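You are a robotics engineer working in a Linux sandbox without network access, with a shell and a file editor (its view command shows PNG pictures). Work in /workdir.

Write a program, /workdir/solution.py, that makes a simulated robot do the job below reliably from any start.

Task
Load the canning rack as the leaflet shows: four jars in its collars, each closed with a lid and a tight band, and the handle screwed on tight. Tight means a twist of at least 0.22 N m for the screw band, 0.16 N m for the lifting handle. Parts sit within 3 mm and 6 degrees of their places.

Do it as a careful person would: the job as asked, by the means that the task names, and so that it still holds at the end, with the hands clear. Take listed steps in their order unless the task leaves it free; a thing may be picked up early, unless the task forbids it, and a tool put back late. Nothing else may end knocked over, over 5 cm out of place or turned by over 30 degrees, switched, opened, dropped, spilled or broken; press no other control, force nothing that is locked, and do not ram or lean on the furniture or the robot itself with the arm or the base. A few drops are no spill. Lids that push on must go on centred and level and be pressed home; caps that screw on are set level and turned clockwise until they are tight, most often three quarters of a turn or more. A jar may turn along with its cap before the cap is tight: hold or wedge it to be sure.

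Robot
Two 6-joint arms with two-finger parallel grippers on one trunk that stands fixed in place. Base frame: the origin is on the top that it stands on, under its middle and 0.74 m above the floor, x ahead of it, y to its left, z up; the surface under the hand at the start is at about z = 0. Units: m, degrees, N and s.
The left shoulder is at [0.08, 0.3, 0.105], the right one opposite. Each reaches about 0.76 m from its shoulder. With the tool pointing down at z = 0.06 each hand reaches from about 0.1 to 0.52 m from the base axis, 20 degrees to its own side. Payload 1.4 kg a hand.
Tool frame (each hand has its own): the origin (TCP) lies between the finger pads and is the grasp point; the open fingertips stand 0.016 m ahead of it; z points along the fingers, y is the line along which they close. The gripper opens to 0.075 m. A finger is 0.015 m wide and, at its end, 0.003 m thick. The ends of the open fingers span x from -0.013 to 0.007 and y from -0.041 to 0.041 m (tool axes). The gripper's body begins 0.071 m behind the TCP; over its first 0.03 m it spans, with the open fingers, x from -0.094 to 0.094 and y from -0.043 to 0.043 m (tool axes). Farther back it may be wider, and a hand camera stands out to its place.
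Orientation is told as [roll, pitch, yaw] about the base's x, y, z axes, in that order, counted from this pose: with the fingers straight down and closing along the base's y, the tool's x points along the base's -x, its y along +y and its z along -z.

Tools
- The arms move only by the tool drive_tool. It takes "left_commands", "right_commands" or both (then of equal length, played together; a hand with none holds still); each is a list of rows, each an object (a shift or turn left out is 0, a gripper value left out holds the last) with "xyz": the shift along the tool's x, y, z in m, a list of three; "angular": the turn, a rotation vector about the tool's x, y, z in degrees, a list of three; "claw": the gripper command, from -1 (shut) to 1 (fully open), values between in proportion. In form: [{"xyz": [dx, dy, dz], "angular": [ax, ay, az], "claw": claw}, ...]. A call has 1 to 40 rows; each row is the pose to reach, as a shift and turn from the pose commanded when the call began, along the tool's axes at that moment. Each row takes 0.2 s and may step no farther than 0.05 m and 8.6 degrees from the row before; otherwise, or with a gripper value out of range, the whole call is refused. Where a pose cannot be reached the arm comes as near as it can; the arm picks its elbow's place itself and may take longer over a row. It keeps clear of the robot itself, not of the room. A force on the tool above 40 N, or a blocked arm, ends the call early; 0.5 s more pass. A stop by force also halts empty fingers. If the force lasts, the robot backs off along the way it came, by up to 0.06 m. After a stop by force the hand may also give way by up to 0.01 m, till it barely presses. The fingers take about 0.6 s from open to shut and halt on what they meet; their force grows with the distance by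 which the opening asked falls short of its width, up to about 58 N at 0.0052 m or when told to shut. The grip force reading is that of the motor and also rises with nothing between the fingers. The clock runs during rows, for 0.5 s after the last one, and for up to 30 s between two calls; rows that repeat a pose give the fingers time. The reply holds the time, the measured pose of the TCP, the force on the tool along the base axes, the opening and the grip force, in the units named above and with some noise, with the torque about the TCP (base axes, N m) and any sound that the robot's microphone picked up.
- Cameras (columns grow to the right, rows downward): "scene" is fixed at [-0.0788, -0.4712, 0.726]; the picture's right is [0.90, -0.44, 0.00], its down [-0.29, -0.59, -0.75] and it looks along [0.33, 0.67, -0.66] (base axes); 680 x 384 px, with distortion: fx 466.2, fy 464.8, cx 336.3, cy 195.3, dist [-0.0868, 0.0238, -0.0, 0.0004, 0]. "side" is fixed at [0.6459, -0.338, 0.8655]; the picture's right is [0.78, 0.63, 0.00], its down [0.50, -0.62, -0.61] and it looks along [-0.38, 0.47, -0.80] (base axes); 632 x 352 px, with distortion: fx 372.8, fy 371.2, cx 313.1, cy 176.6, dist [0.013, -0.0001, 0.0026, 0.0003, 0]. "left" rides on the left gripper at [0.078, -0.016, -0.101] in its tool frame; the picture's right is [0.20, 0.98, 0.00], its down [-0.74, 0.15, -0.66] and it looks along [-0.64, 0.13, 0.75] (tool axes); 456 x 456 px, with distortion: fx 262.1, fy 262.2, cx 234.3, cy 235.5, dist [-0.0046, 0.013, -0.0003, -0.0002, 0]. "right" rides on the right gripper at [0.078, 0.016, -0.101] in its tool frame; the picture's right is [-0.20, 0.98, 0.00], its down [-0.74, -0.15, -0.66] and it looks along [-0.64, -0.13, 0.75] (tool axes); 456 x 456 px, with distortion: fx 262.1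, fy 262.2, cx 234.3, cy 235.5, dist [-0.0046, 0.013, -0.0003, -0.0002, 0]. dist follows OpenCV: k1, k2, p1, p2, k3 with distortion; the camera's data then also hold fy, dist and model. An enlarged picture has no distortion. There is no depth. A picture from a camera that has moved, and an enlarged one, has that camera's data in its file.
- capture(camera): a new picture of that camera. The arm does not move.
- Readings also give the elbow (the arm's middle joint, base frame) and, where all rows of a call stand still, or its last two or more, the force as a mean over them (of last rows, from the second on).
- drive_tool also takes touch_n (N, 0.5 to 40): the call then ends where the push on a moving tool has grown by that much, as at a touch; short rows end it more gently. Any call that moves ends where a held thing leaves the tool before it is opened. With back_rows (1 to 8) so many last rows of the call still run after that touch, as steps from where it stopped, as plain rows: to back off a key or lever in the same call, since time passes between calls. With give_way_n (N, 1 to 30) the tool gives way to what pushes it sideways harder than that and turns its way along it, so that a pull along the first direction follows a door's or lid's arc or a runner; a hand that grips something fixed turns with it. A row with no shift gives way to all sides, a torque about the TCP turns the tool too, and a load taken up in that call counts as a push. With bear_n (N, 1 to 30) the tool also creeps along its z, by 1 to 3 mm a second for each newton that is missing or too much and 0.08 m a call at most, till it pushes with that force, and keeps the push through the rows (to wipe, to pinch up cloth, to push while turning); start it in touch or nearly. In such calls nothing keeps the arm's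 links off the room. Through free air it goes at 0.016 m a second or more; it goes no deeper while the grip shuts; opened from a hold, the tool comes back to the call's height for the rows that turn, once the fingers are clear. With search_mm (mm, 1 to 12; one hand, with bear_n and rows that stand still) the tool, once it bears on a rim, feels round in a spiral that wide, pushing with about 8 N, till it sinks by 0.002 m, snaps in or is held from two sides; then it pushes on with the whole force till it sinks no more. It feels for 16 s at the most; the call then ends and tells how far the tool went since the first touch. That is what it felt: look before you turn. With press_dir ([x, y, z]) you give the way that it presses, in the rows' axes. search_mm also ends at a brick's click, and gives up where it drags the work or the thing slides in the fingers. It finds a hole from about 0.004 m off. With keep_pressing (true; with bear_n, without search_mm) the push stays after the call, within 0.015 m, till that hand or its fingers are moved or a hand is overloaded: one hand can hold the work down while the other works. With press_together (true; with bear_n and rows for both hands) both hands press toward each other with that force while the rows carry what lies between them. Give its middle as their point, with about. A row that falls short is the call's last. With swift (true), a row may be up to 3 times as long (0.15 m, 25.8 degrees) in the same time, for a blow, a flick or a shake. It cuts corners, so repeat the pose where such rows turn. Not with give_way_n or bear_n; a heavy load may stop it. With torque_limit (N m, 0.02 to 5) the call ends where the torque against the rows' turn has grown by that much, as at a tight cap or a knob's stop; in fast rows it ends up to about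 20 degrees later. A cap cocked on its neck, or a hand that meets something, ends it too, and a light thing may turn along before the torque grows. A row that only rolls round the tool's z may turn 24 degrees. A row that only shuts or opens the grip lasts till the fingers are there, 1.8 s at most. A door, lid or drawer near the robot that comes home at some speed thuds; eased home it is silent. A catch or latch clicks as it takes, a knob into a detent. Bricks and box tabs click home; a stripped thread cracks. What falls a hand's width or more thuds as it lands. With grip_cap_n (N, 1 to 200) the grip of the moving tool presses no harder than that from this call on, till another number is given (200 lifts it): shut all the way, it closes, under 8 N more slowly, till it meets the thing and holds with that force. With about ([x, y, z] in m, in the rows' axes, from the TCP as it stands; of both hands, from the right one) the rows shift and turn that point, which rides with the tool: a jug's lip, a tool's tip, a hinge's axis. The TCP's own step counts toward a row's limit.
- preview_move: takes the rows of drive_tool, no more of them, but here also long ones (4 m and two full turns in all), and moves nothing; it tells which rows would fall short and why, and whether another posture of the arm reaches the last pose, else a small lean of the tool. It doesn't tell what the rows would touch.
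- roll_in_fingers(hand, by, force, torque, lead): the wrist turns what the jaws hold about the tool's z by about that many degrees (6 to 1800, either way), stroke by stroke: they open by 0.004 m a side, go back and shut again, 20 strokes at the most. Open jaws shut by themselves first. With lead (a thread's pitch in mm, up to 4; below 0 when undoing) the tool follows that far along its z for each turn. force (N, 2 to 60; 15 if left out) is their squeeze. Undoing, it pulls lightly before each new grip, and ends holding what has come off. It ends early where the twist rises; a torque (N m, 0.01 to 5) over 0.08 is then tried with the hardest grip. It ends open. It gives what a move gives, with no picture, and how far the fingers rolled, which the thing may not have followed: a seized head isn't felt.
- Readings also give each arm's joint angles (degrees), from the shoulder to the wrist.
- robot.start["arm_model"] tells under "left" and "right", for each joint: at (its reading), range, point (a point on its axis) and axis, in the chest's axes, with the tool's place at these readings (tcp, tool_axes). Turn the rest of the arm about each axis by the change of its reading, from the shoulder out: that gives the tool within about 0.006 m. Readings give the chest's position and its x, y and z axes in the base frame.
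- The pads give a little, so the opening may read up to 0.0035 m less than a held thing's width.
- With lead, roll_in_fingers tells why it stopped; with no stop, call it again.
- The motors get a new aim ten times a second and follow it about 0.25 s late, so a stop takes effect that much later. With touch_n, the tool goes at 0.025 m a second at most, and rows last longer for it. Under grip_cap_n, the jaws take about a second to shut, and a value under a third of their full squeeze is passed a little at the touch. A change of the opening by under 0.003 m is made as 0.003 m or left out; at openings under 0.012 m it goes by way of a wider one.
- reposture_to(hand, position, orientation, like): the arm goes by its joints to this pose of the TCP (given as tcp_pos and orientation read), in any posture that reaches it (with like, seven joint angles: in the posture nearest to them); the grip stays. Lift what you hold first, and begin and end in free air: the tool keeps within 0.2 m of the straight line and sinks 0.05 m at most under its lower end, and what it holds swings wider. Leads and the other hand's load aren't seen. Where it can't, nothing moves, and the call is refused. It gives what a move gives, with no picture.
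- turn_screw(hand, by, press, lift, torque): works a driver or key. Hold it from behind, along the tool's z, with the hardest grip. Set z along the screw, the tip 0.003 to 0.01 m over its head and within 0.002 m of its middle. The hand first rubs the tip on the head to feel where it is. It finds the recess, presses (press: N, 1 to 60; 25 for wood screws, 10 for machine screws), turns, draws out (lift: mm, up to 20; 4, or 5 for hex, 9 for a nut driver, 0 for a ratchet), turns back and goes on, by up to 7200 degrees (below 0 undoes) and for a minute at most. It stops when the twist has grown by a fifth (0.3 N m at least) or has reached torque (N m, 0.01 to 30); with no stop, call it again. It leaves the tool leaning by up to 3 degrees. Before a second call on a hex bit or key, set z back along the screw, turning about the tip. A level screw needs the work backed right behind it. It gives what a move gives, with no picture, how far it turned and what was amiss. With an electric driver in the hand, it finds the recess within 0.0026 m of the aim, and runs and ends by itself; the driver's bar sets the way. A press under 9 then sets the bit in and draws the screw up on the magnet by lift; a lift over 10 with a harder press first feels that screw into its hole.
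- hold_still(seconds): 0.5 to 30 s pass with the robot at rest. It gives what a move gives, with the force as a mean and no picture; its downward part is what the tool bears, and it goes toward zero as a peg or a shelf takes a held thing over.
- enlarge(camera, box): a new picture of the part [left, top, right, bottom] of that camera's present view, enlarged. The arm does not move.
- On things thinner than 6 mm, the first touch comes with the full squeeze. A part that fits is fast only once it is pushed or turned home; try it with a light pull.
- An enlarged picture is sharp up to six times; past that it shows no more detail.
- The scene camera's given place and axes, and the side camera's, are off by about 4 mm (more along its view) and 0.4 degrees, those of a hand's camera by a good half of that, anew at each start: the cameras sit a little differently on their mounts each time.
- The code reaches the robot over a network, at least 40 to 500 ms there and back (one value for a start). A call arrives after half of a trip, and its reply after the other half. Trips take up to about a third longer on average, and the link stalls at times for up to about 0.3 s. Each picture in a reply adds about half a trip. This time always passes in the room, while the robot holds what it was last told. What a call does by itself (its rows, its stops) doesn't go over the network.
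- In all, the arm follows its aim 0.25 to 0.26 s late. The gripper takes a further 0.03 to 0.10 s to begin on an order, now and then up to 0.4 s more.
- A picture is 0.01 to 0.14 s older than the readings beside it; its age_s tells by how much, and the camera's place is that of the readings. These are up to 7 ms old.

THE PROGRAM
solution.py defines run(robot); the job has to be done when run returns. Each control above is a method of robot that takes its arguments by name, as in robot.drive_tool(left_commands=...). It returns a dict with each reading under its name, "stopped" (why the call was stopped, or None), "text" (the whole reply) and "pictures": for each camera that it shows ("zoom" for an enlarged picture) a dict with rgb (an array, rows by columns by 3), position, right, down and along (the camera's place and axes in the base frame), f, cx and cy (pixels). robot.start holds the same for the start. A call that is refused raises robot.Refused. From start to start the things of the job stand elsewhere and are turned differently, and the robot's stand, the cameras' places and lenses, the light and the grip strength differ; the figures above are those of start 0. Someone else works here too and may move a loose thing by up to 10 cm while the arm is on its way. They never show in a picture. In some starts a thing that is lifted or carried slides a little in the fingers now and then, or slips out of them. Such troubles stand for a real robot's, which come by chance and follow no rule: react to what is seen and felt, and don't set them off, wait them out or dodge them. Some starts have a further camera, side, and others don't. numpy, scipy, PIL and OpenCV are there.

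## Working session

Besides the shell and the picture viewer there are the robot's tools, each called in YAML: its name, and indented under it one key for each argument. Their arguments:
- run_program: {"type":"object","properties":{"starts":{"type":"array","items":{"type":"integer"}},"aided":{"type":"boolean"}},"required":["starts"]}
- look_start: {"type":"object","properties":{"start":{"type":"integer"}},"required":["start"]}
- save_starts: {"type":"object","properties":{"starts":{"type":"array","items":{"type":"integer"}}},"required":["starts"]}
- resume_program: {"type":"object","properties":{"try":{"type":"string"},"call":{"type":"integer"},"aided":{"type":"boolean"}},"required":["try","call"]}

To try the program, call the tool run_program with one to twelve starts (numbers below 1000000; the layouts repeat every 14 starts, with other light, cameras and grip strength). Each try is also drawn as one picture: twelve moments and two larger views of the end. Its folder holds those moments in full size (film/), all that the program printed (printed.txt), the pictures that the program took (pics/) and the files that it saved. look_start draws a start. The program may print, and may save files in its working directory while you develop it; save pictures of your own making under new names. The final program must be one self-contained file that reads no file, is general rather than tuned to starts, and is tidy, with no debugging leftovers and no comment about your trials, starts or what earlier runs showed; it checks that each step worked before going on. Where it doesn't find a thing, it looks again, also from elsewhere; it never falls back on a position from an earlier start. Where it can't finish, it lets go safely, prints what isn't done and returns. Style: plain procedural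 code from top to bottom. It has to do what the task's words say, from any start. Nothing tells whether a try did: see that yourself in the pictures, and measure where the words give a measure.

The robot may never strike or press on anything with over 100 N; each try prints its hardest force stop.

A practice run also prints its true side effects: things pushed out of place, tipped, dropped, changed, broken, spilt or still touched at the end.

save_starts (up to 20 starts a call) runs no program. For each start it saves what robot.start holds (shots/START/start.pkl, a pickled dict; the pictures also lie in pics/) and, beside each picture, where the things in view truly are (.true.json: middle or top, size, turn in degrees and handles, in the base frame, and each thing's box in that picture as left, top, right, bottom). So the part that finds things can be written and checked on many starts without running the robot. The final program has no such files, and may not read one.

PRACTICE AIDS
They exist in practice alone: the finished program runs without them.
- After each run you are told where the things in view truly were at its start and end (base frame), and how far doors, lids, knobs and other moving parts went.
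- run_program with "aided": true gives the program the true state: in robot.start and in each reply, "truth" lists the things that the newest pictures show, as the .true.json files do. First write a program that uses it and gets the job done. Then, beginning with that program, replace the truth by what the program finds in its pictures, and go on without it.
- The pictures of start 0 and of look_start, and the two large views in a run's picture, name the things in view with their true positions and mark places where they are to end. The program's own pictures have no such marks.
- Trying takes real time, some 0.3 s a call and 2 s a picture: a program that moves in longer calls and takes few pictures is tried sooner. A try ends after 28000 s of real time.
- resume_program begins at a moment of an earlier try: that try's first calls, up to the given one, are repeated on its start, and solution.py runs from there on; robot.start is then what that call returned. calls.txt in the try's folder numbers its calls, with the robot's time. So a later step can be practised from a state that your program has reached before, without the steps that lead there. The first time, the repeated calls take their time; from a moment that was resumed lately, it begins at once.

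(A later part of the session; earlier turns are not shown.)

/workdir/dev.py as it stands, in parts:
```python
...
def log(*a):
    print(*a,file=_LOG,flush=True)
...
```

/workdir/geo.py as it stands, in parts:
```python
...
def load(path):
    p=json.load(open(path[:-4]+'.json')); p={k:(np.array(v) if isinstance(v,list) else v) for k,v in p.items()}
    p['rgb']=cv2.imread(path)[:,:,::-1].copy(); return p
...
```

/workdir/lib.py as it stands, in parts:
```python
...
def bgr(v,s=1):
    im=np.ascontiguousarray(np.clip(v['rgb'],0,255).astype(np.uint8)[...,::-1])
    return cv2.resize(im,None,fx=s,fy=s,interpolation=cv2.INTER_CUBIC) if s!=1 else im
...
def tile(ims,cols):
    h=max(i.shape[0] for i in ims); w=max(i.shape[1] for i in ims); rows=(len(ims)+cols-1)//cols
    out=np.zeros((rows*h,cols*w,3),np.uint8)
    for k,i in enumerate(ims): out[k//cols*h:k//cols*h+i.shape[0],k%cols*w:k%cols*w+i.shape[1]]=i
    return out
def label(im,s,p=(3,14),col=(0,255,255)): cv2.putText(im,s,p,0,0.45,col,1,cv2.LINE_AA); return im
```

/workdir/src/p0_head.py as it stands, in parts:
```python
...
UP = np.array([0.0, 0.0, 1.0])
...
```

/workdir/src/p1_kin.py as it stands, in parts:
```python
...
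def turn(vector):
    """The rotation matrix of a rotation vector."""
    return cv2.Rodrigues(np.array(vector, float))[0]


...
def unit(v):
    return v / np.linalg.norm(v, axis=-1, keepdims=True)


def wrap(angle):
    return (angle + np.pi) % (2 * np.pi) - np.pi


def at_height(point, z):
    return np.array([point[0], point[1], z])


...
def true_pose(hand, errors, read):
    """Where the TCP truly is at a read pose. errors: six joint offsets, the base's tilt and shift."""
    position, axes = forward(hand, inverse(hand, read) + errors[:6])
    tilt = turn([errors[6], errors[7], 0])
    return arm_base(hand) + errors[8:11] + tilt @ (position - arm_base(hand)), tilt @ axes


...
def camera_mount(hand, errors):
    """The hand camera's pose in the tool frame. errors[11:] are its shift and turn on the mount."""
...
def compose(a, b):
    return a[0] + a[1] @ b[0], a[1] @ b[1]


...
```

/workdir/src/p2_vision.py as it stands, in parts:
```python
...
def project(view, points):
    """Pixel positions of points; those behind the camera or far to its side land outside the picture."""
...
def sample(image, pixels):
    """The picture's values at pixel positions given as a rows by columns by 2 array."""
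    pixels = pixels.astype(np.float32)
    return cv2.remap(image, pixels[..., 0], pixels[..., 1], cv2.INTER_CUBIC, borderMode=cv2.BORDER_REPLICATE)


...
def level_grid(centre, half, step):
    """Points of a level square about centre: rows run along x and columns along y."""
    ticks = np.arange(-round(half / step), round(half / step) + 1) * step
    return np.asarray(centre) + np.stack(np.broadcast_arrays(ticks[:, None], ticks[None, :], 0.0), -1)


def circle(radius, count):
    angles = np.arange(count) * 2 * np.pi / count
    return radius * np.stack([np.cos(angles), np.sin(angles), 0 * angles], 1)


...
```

```bash
cd /workdir; cat lib.py; cat t19.py; ls shots/0 shots/0/pics; python3 -c "
import pickle
L=pickle.load(open('layouts.pkl','rb'))
print(type(L), len(L))
k=list(L)[0] if isinstance(L,dict) else 0
print(L[k])
"
```

```text
import glob,pickle,json,sys
for f in sorted(glob.glob('/workdir/src/p*.py')): exec(open(f).read())
np.set_printoptions(suppress=True,linewidth=200,precision=3)
def bgr(v,s=1):
    im=np.ascontiguousarray(np.clip(v['rgb'],0,255).astype(np.uint8)[...,::-1])
    return cv2.resize(im,None,fx=s,fy=s,interpolation=cv2.INTER_CUBIC) if s!=1 else im
def draw(im,v,pts,col=(0,255,0),s=1,closed=False,t=1):
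    u=(project(v,np.asarray(pts,float))+0.5)*s-0.5
    cv2.polylines(im,[np.round(u*16).astype(np.int32)],closed,col,t,cv2.LINE_AA,4)
def tile(ims,cols):
    h=max(i.shape[0] for i in ims); w=max(i.shape[1] for i in ims); rows=(len(ims)+cols-1)//cols
    out=np.zeros((rows*h,cols*w,3),np.uint8)
    for k,i in enumerate(ims): out[k//cols*h:k//cols*h+i.shape[0],k%cols*w:k%cols*w+i.shape[1]]=i
    return out
def label(im,s,p=(3,14),col=(0,255,255)): cv2.putText(im,s,p,0,0.45,col,1,cv2.LINE_AA); return im
from lib import *
D=pickle.load(open(sys.argv[1],'rb'))
cv2.imwrite('tmp/a.png',tile([label(bgr(v,0.75),v['hand'][0]+v['tag']) for v in D['views']],5))
shots/0:
pics
start.pkl

shots/0/pics:
000_left.json
000_left.png
000_left.true.json
000_right.json
000_right.png
000_right.true.json
000_scene.json
000_scene.png
000_scene.true.json
000_side.json
000_side.png
000_side.true.json
<class 'dict'> 14
[{'name': 'canning rack', 'centre': [0.3, 0.2, 0.012], 'size': [0.17, 0.17, 0.024], 'yaw': -90.0, 'tilt': 0, 'foot_top_z': [0.0, 0.024], 'box': [299, 152, 375, 215]}, {'name': 'currant jelly jar', 'centre': [0.072, 0.461, 0.032], 'size': [0.056, 0.056, 0.064], 'yaw': -176.0, 'tilt': 0, 'foot_top_z': [0.0, 0.064], 'box': [322, 83, 339, 106]}, {'name': 'sealing lid', 'centre': [0.221, 0.529, 0.026], 'size': [0.047, 0.047, 0.004], 'yaw': -92.0, 'tilt': 0, 'foot_top_z': [0.024, 0.028], 'box': [371, 99, 385, 109]}, {'name': 'currant jelly jar', 'centre': [0.366, 0.544, 0.032], 'size': [0.056, 0.056, 0.064], 'yaw': 24.0, 'tilt': 0, 'foot_top_z': [0.0, 0.064]}, {'name': 'sealing lid', 'centre': [0.218, 0.445, 0.026], 'size': [0.047, 0.047, 0.004], 'yaw': -92.0, 'tilt': 0, 'foot_top_z': [0.024, 0.028], 'box': [356, 112, 370, 123]}, {'name': 'currant jelly jar', 'centre': [0.303, 0.015, 0.032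], 'size': [0.056, 0.056, 0.064], 'yaw': -83.0, 'tilt': 0, 'foot_top_z': [0.0, 0.064], 'box': [284, 206, 307, 235]}, {'name': 'sealing lid', 'centre': [0.28, -0.097, 0.026], 'size': [0.047, 0.047, 0.004], 'yaw': -90.0, 'tilt': 0, 'foot_top_z': [0.024, 0.028], 'box': [248, 238, 268, 256]}, {'name': 'currant jelly jar', 'centre': [0.383, -0.093, 0.032], 'size': [0.056, 0.056, 0.064], 'yaw': -93.0, 'tilt': 0, 'foot_top_z': [0.0, 0.064], 'box': [278, 255, 303, 285]}, {'name': 'sealing lid', 'centre': [0.28, -0.181, 0.026], 'size': [0.047, 0.047, 0.004], 'yaw': -90.0, 'tilt': 0, 'foot_top_z': [0.024, 0.028], 'box': [224, 262, 244, 276]}, {'name': 'lifting handle', 'centre': [0.474, 0.146, 0.012], 'size': [0.03, 0.03, 0.11], 'yaw': 7.0, 'tilt': 86, 'foot_top_z': [-0.011, 0.036], 'box': [365, 210, 390, 245]}, {'name': 'screw band', 'centre': [0.435, 0.324, 0.007], 'size': [0.054, 0.054, 0.014], 'yaw': 177.0, 'tilt': 0, 'foot_top_z': [0.0, 0.014], 'box': [391, 169, 411, 187]}, {'name': 'screw band', 'centre': [0.171, 0.342, 0.007], 'size': [0.054, 0.054, 0.014], 'yaw': 177.0, 'tilt': 0, 'foot_top_z': [0.0, 0.014], 'box': [323, 125, 341, 140]}, {'name': 'screw band', 'centre': [0.103, 0.089, 0.007], 'size': [0.054, 0.054, 0.014], 'yaw': 105.0, 'tilt': 0, 'foot_top_z': [0.0, 0.014], 'box': [251, 162, 270, 179]}, {'name': 'screw band', 'centre': [0.538, -0.026, 0.007], 'size': [0.054, 0.054, 0.014], 'yaw': 17.0, 'tilt': 0, 'foot_top_z': [0.0, 0.014], 'box': [349, 281, 372, 306]}, {'name': 'enamel canning pot', 'centre': [0.585, -0.3, 0.083], 'size': [0.248, 0.242, 0.165], 'yaw': -90.0, 'tilt': 0, 'foot_top_z': [0.0, 0.165], 'box': [278, 325, 355, 355]}, {'name': 'canning leaflet', 'centre': [0.62, 0.317, 0.133], 'size': [0.42, 0.193, 0.265], 'yaw': -84.0, 'tilt': 0, 'foot_top_z': [0.0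, 0.265], 'box': [391, 106, 549, 301]}]
```

View /workdir/start0/pics/000_scene.png

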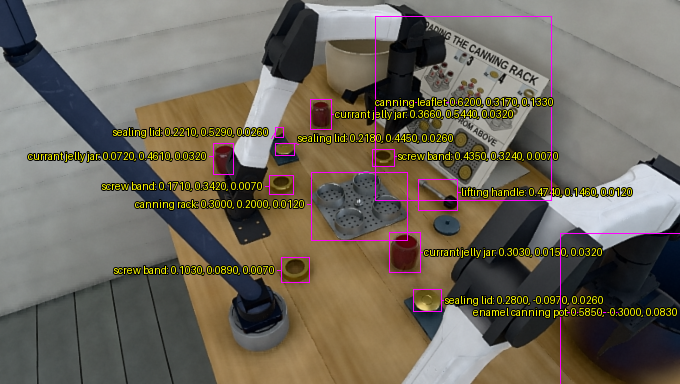

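```bash
cd /workdir; python3 t19.py runs/029_start112/survey.pkl; cat > t22.py <<'E'
from lib import *
L=pickle.load(open('layouts.pkl','rb'))
ims=[]
for k in range(14):
    S=330; im=np.full((260,int(1.7*S),3),255,np.uint8)
    def P(x,y): return (int((0.85-y)*S),int((0.74-x)*S))
    for t in L[k]:
        c=t['centre']; n=t['name']; s=t['size']
        col={'canning rack':(90,90,90),'currant jelly jar':(0,0,220),'sealing lid':(0,200,220),'screw band':(0,150,0),'lifting handle':(0,0,0)}.get(n,(200,120,0))
        if n in('canning rack','canning leaflet'):
            R=turn(UP*np.radians(t['yaw'])); q=np.array([[1,1,0],[-1,1,0],[-1,-1,0],[1,-1,0]])*np.array(s)/2@R.T+c
            cv2.polylines(im,[np.array([P(*p[:2]) for p in q])],True,col,1)
        elif n=='lifting handle':
            cv2.circle(im,P(*c[:2]),int(.055*S),col,1); cv2.circle(im,P(*c[:2]),2,col,-1)
        else: cv2.circle(im,P(*c[:2]),int(s[0]/2*S),col,-1 if s[0]<.1 else 1)
    for y in(.3,-.3): cv2.circle(im,P(.06,y),12,(255,0,255),2)
    cv2.circle(im,P(0,0),14,(255,0,255),1); label(im,str(k),col=(0,0,0)); cv2.rectangle(im,(0,0),(im.shape[1]-1,259),(0,0,0)); ims.append(im)
cv2.imwrite('tmp/b.png',tile(ims,3))
print(sorted({t['name'] for k in L for t in L[k]}))
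E
python3 t22.py
```

```text
['canning leaflet', 'canning rack', 'currant jelly jar', 'enamel canning pot', 'handle stand', 'lid stand', 'lifting handle', 'screw band', 'sealing lid', 'stoneware crock']
```

View /workdir/tmp/a.png

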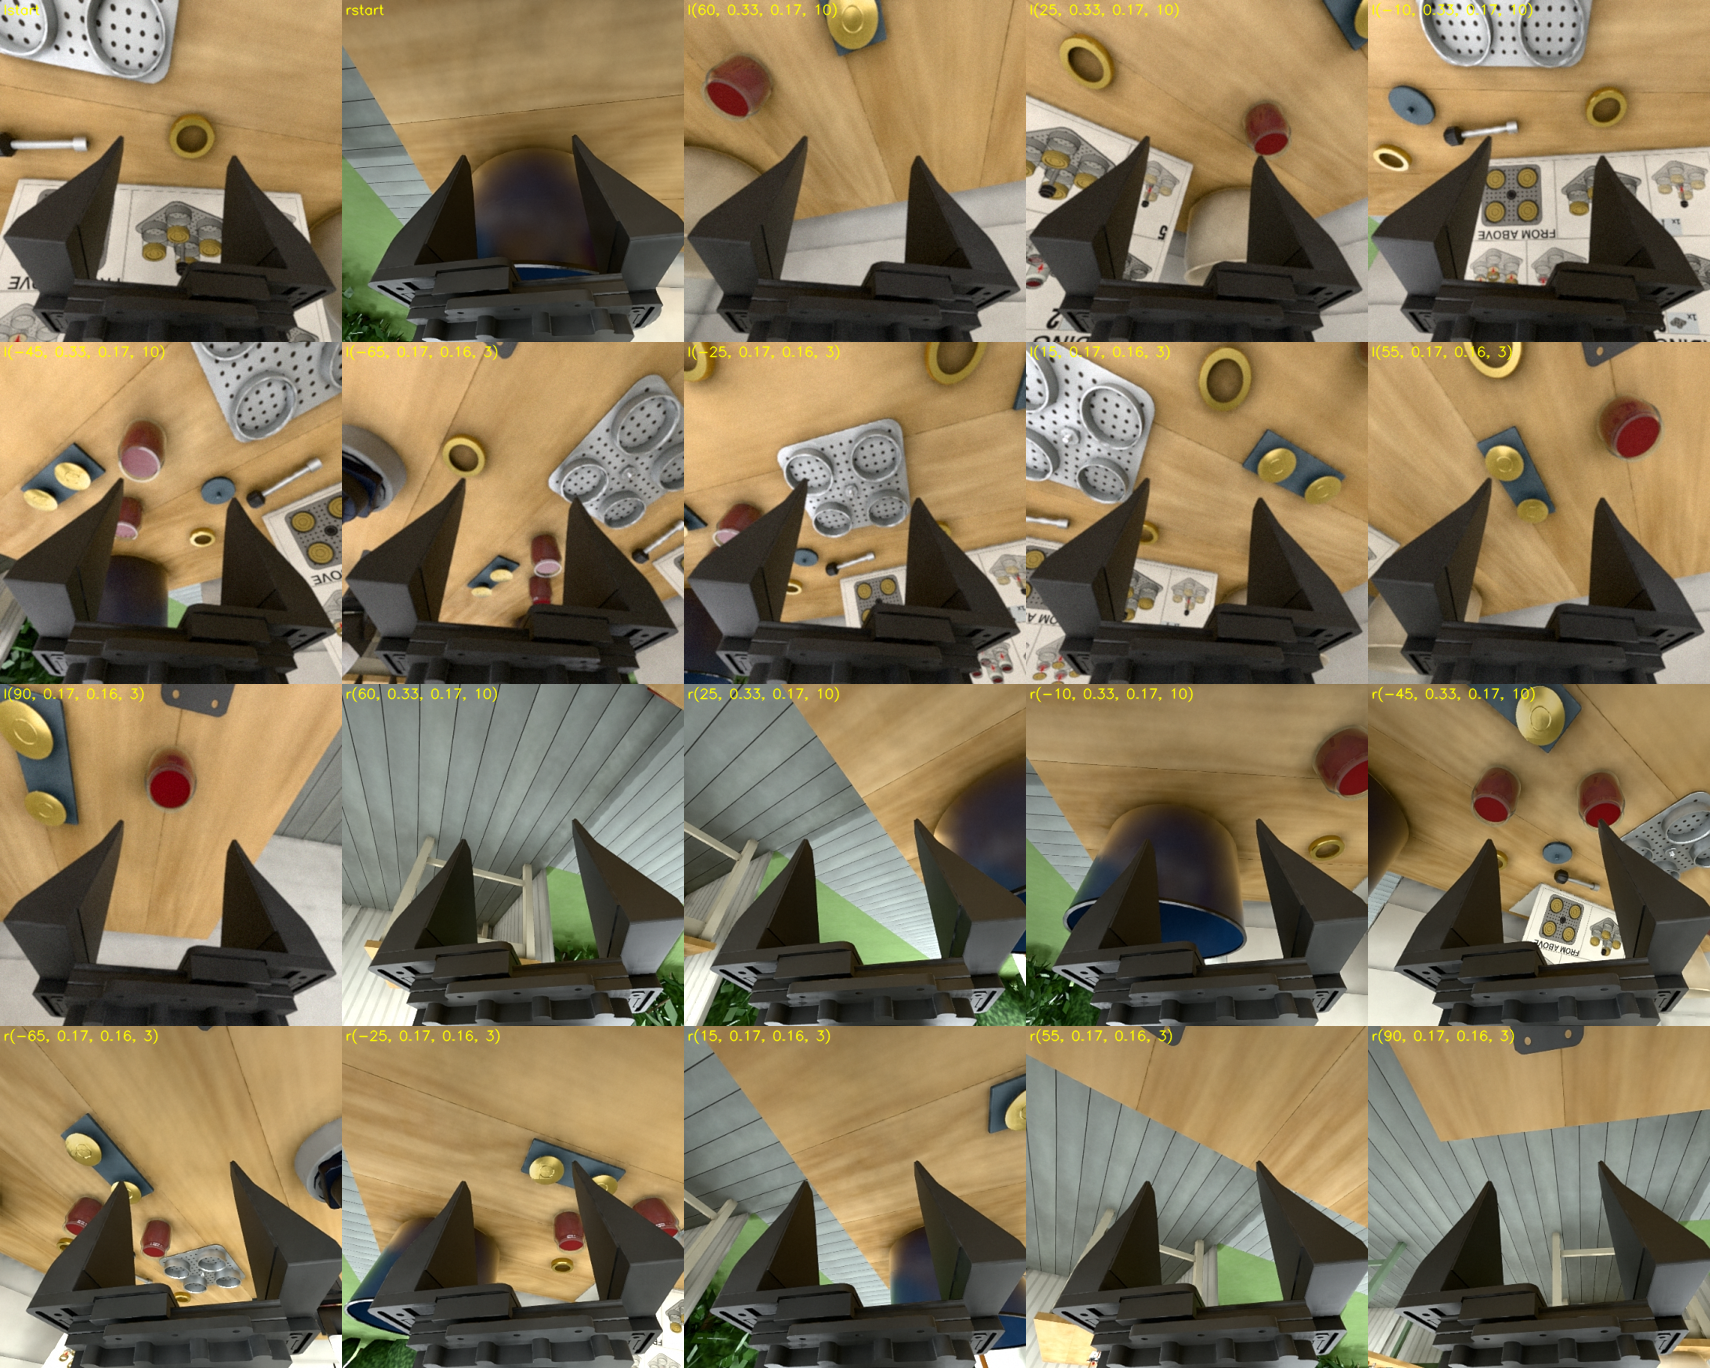

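View /workdir/tmp/b.png

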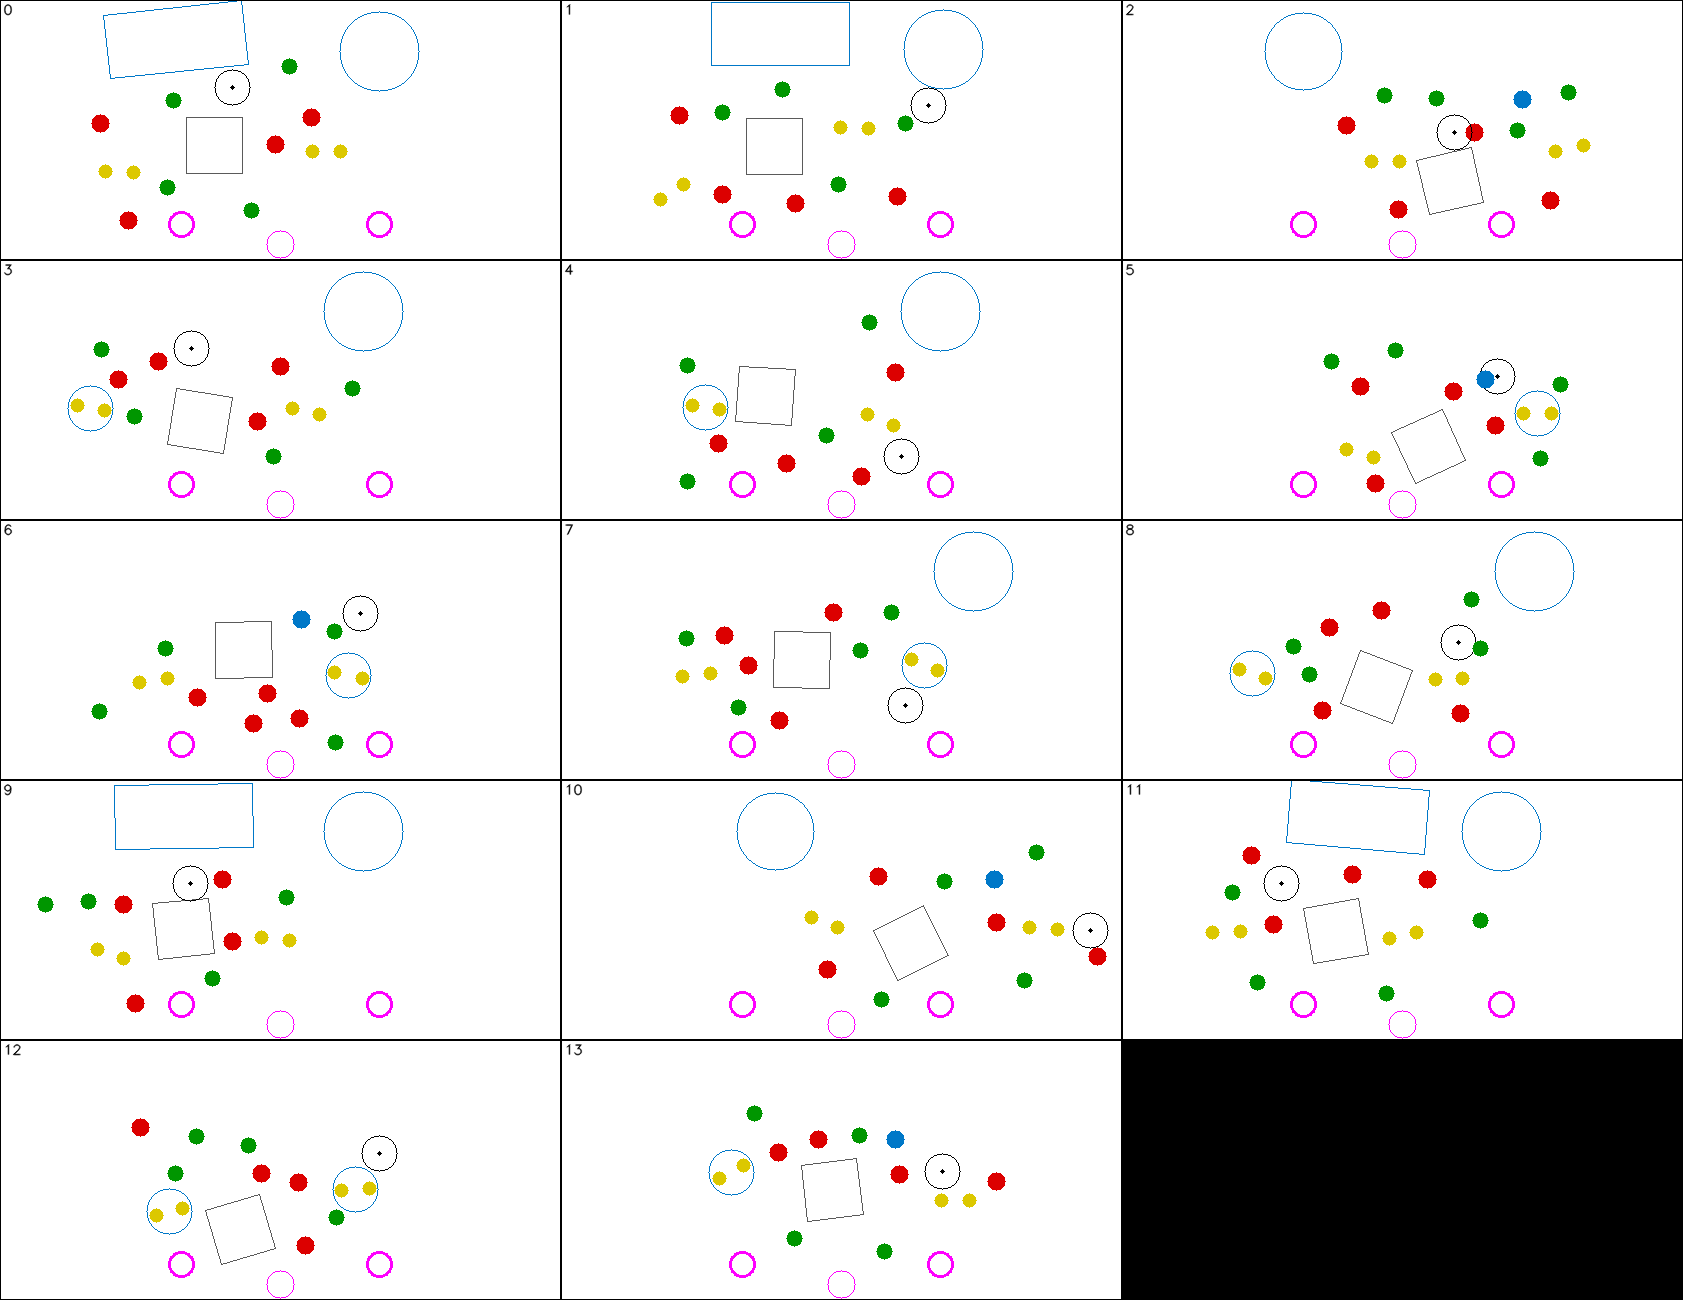

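```bash
cd /workdir; cat > t23.py <<'E'
from lib import *
ims=[]
for f in sorted(glob.glob('runs/02[89]_start*/survey.pkl')):
    D=pickle.load(open(f,'rb'))
    if not D.get('close'): continue
    row=[]
    for n,c in(('jar',3),('lid',2),('band',3),('handle',1)):
        vs=[v for v in D['close'] if v.get('zoom') and n in v['tag']][:c]
        row+=[cv2.resize(bgr(v),(170,170),interpolation=cv2.INTER_AREA) for v in vs]+[np.zeros((170,170,3),np.uint8)]*(c-len(vs))
    label(row[0],f[14:17]); ims+=row; print(f,len(D['close']),vs[0]['rgb'].shape if vs else None)
cv2.imwrite('tmp/a.png',tile(ims,9))
E
python3 t23.py
```

```text
runs/028_start107/survey.pkl 26 (456, 456, 3)
runs/028_start110/survey.pkl 26 (456, 456, 3)
runs/029_start112/survey.pkl 26 (456, 456, 3)
runs/029_start113/survey.pkl 26 (456, 456, 3)
runs/029_start115/survey.pkl 26 (456, 456, 3)
runs/029_start116/survey.pkl 26 (456, 456, 3)
runs/029_start118/survey.pkl 26 (456, 456, 3)
runs/029_start119/survey.pkl 26 (456, 456, 3)
runs/029_start120/survey.pkl 26 (456, 456, 3)
runs/029_start123/survey.pkl 26 (456, 456, 3)
runs/029_start125/survey.pkl 26 (456, 456, 3)
```

View /workdir/tmp/a.png

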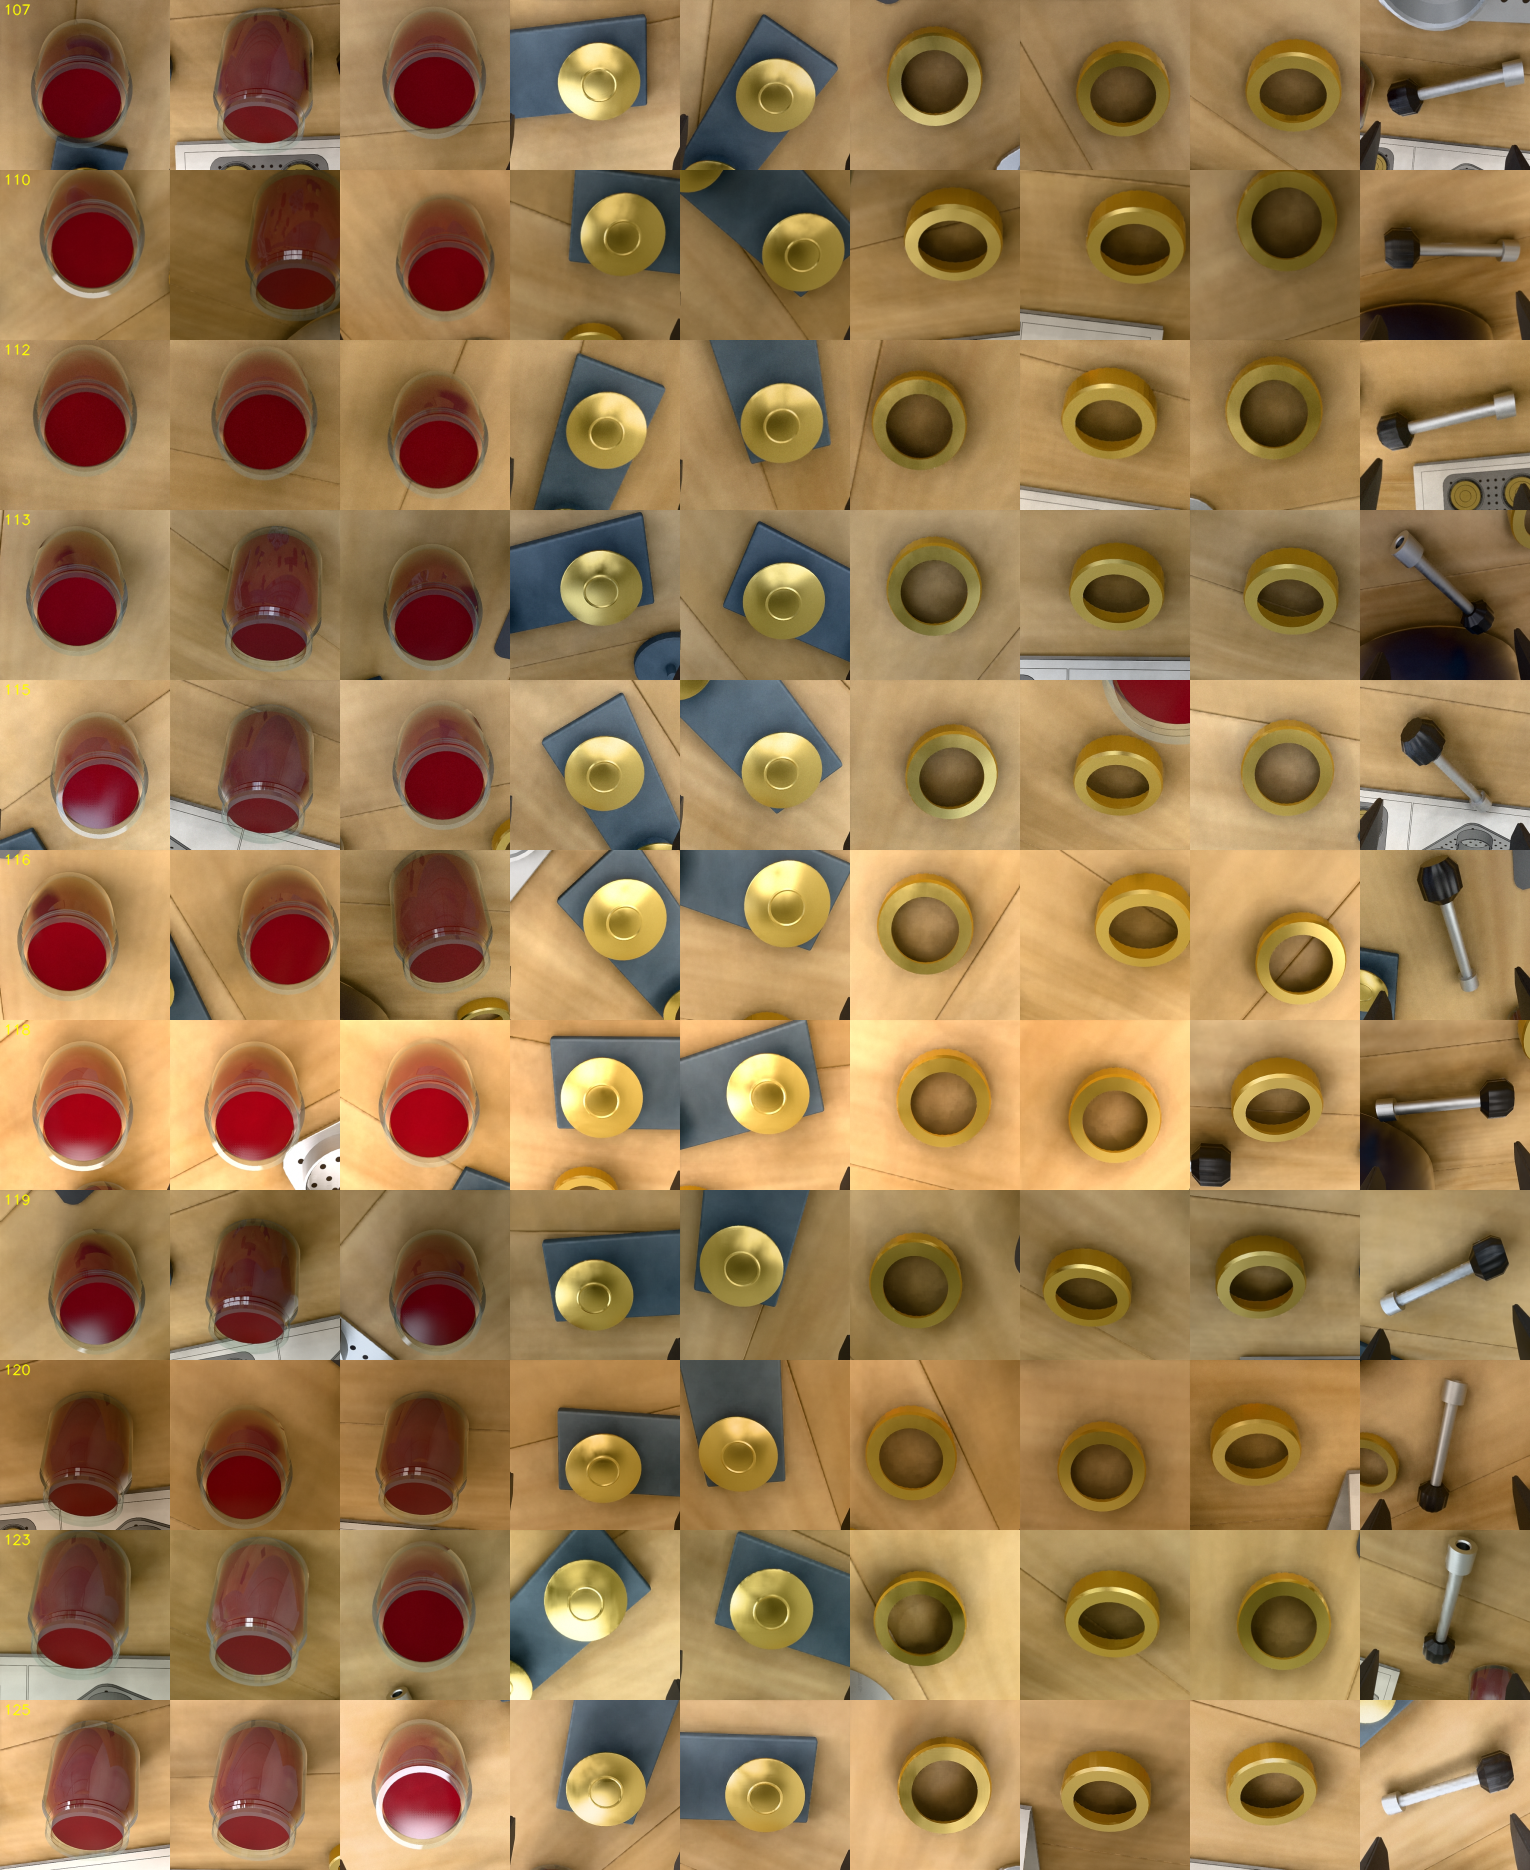

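```bash
cd /workdir; cat >> src/p2_vision.py <<'E'


# ---------------------------------------------------------------- outlines

def edges_of(view):
    """The picture's thin edges, as unit vectors at twice the angle of their normals; faint ones shorter."""
    if "edges" not in view:
        blur = np.clip(view["lens"][0, 0] / 350, 1.0, 2.2)
        shade = cv2.GaussianBlur(np.log(view["rgb"] + 20), (0, 0), blur)
        slope = cv2.Sobel(shade, -1, 1, 0, scale=blur / 8) + 1j * cv2.Sobel(shade, -1, 0, 1, scale=blur / 8)
        doubled = (slope ** 2).sum(2)
        size, normal = np.sqrt(np.abs(doubled)), np.exp(0.5j * np.angle(doubled))
        pixels = np.dstack(np.meshgrid(np.arange(size.shape[1]), np.arange(size.shape[0])))
        across = np.dstack([normal.real, normal.imag])
        ridge = (size >= sample(size, pixels + across)) & (size > sample(size, pixels - across))
        edges = normal ** 2 * ridge * np.clip(size / 0.06, 0, 1) * np.abs(across).max(2) ** -1
        view["edges"] = np.dstack([edges.real, edges.imag]).astype(np.float32)
    return view["edges"]


def edge_support(view, points, tangents, slack):
    """For each point of an outline: about 1 if an edge runs along it within slack pixels, else about 0."""
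    field = cv2.GaussianBlur(edges_of(view), (0, 0), slack) * np.float32(np.sqrt(2 * np.pi) * slack)
    pixels = project(view, points)
    way = project(view, points + 1e-4 * tangents) - pixels
    doubled = np.exp(2j * np.arctan2(way[..., 0], -way[..., 1]))
    found = np.stack([ndimage.map_coordinates(field[..., k], [pixels[..., 1], pixels[..., 0]], order=1) for k in (0, 1)])
    return np.clip(found[0] * doubled.real + found[1] * doubled.imag, -1, 1)
E
cat >> lib.py <<'E'
def load(f):
    """survey data with calibrated poses and truth mapped into the calibrated frame"""
    D=pickle.load(open(f,'rb')); t=D['rack_truth']; r=D['rack']
    yaw=wrap(4*(np.arctan2(r[1][1,0],r[1][0,0])-np.radians(t['yaw'])))/4
    R=turn(UP*yaw); D['T']=(r[0]-R@at_height(t['centre'],0),R)
    for v in D['views']+D['close']:
        h=v['hand']; e=D['errors'][h]; v['rgb']=v['rgb'].astype(np.float32); v['raw']=v['pose']
        v['pose']=compose(true_pose(h,e,v['read']),camera_mount(h,e))
        for x in v['truth']: x['c']=D['T'][0]+R@np.array(x['centre'])
        if 'aim' in v:
            c=[x for x in v['truth'] if x['name']==v['tag']]
            v['it']=min(c,key=lambda x:np.linalg.norm(np.array(x['centre'])-v['aim'])) if c else None
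    return D
FILES=[f for f in sorted(glob.glob('/workdir/runs/02[89]_start*/survey.pkl')) if 'rack' in pickle.load(open(f,'rb'))]
E
cat > t24.py <<'E'
from lib import *
init={'jar':[(0.0205,0.0595)],'lid':[(0.0235,0.027)],'band':[(0.019,0.014),(0.027,0.012)]}
rs=np.arange(0.004,0.032,0.00025); out=[]
DS=[load(f) for f in FILES]
for n,C in init.items():
    zs=np.arange(0,0.07,0.00025) if n=='jar' else np.arange(-0.003,0.02,0.00025)+(0.015 if n=='lid' else 0)
    acc=np.zeros((3,len(zs),len(rs))); N=0; E=[]
    for D in DS:
        for v in D['close']:
            if not v.get('zoom') or n not in v['tag'] or not v['it']: continue
            c=at_height(v['it']['c'],0); p=c.copy(); u=circle(1,72); tg=np.cross(UP,u)
            for step,sl in((0.001,4),(0.0002,2)):
                g=level_grid(p,step*6,step).reshape(-1,3)
                s=sum(edge_support(v,g[:,None]+u*r+UP*z,tg,sl).mean(1) for r,z in C)/len(C); p=g[s.argmax()]
            d=c-v['pose'][0]; f=unit(at_height(d,0)); E.append([(p-c)@f*1000,(p-c)@np.cross(UP,f)*1000,np.hypot(*d[:2])/-(d[2]+C[0][1]),s.max()])
            P=p+rs[None,:,None,None]*u+zs[:,None,None,None]*UP
            S=edge_support(v,P,tg,1.2); k=u@f
            for i,m in enumerate((k<-0.5,abs(k)<=0.5,k>0.5)): acc[i]+=S[...,m].mean(-1)
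            N+=1
    E=np.array(E); print(n,N,'mean',E.mean(0),'sd',E.std(0),'slope',np.polyfit(E[:,2],E[:,0],1),'min',E[:,3].min())
    im=np.hstack([np.clip(a[::-1]/N*330,0,255).astype(np.uint8) for a in acc]); im=cv2.cvtColor(cv2.resize(im,None,fx=3,fy=3,interpolation=cv2.INTER_NEAREST),cv2.COLOR_GRAY2BGR)
    for i in range(3):
        for r in range(5,32,5): label(im,str(r),(int((i*len(rs)+(r/1000-rs[0])/0.00025)*3),12)); 
    for z in range(0,70,5):
        y=int((zs[-1]-z/1000)/0.00025*3)
        if 0<y<im.shape[0]: label(im,'-'+str(z),(0,y+4))
    out.append(im)
cv2.imwrite('tmp/a.png',np.vstack(out))
E
time python3 t24.py
```

```text
jar 44 mean [0.044 0.452 0.808 0.749] sd [3.485 1.963 0.413 0.114] slope [ 1.815 -1.423] min 0.2532223250279906
lid 44 mean [-0.105  0.589  0.466  0.738] sd [3.347 3.092 0.043 0.227] slope [-22.045  10.17 ] min 0.11594112894351187
band 44 mean [-0.207  0.13   0.7    0.731] sd [3.653 2.389 0.317 0.186] slope [-0.168 -0.089] min 0.12693210460224363
real	0m59.969s
user	0m50.696s
sys	0m9.762s
```

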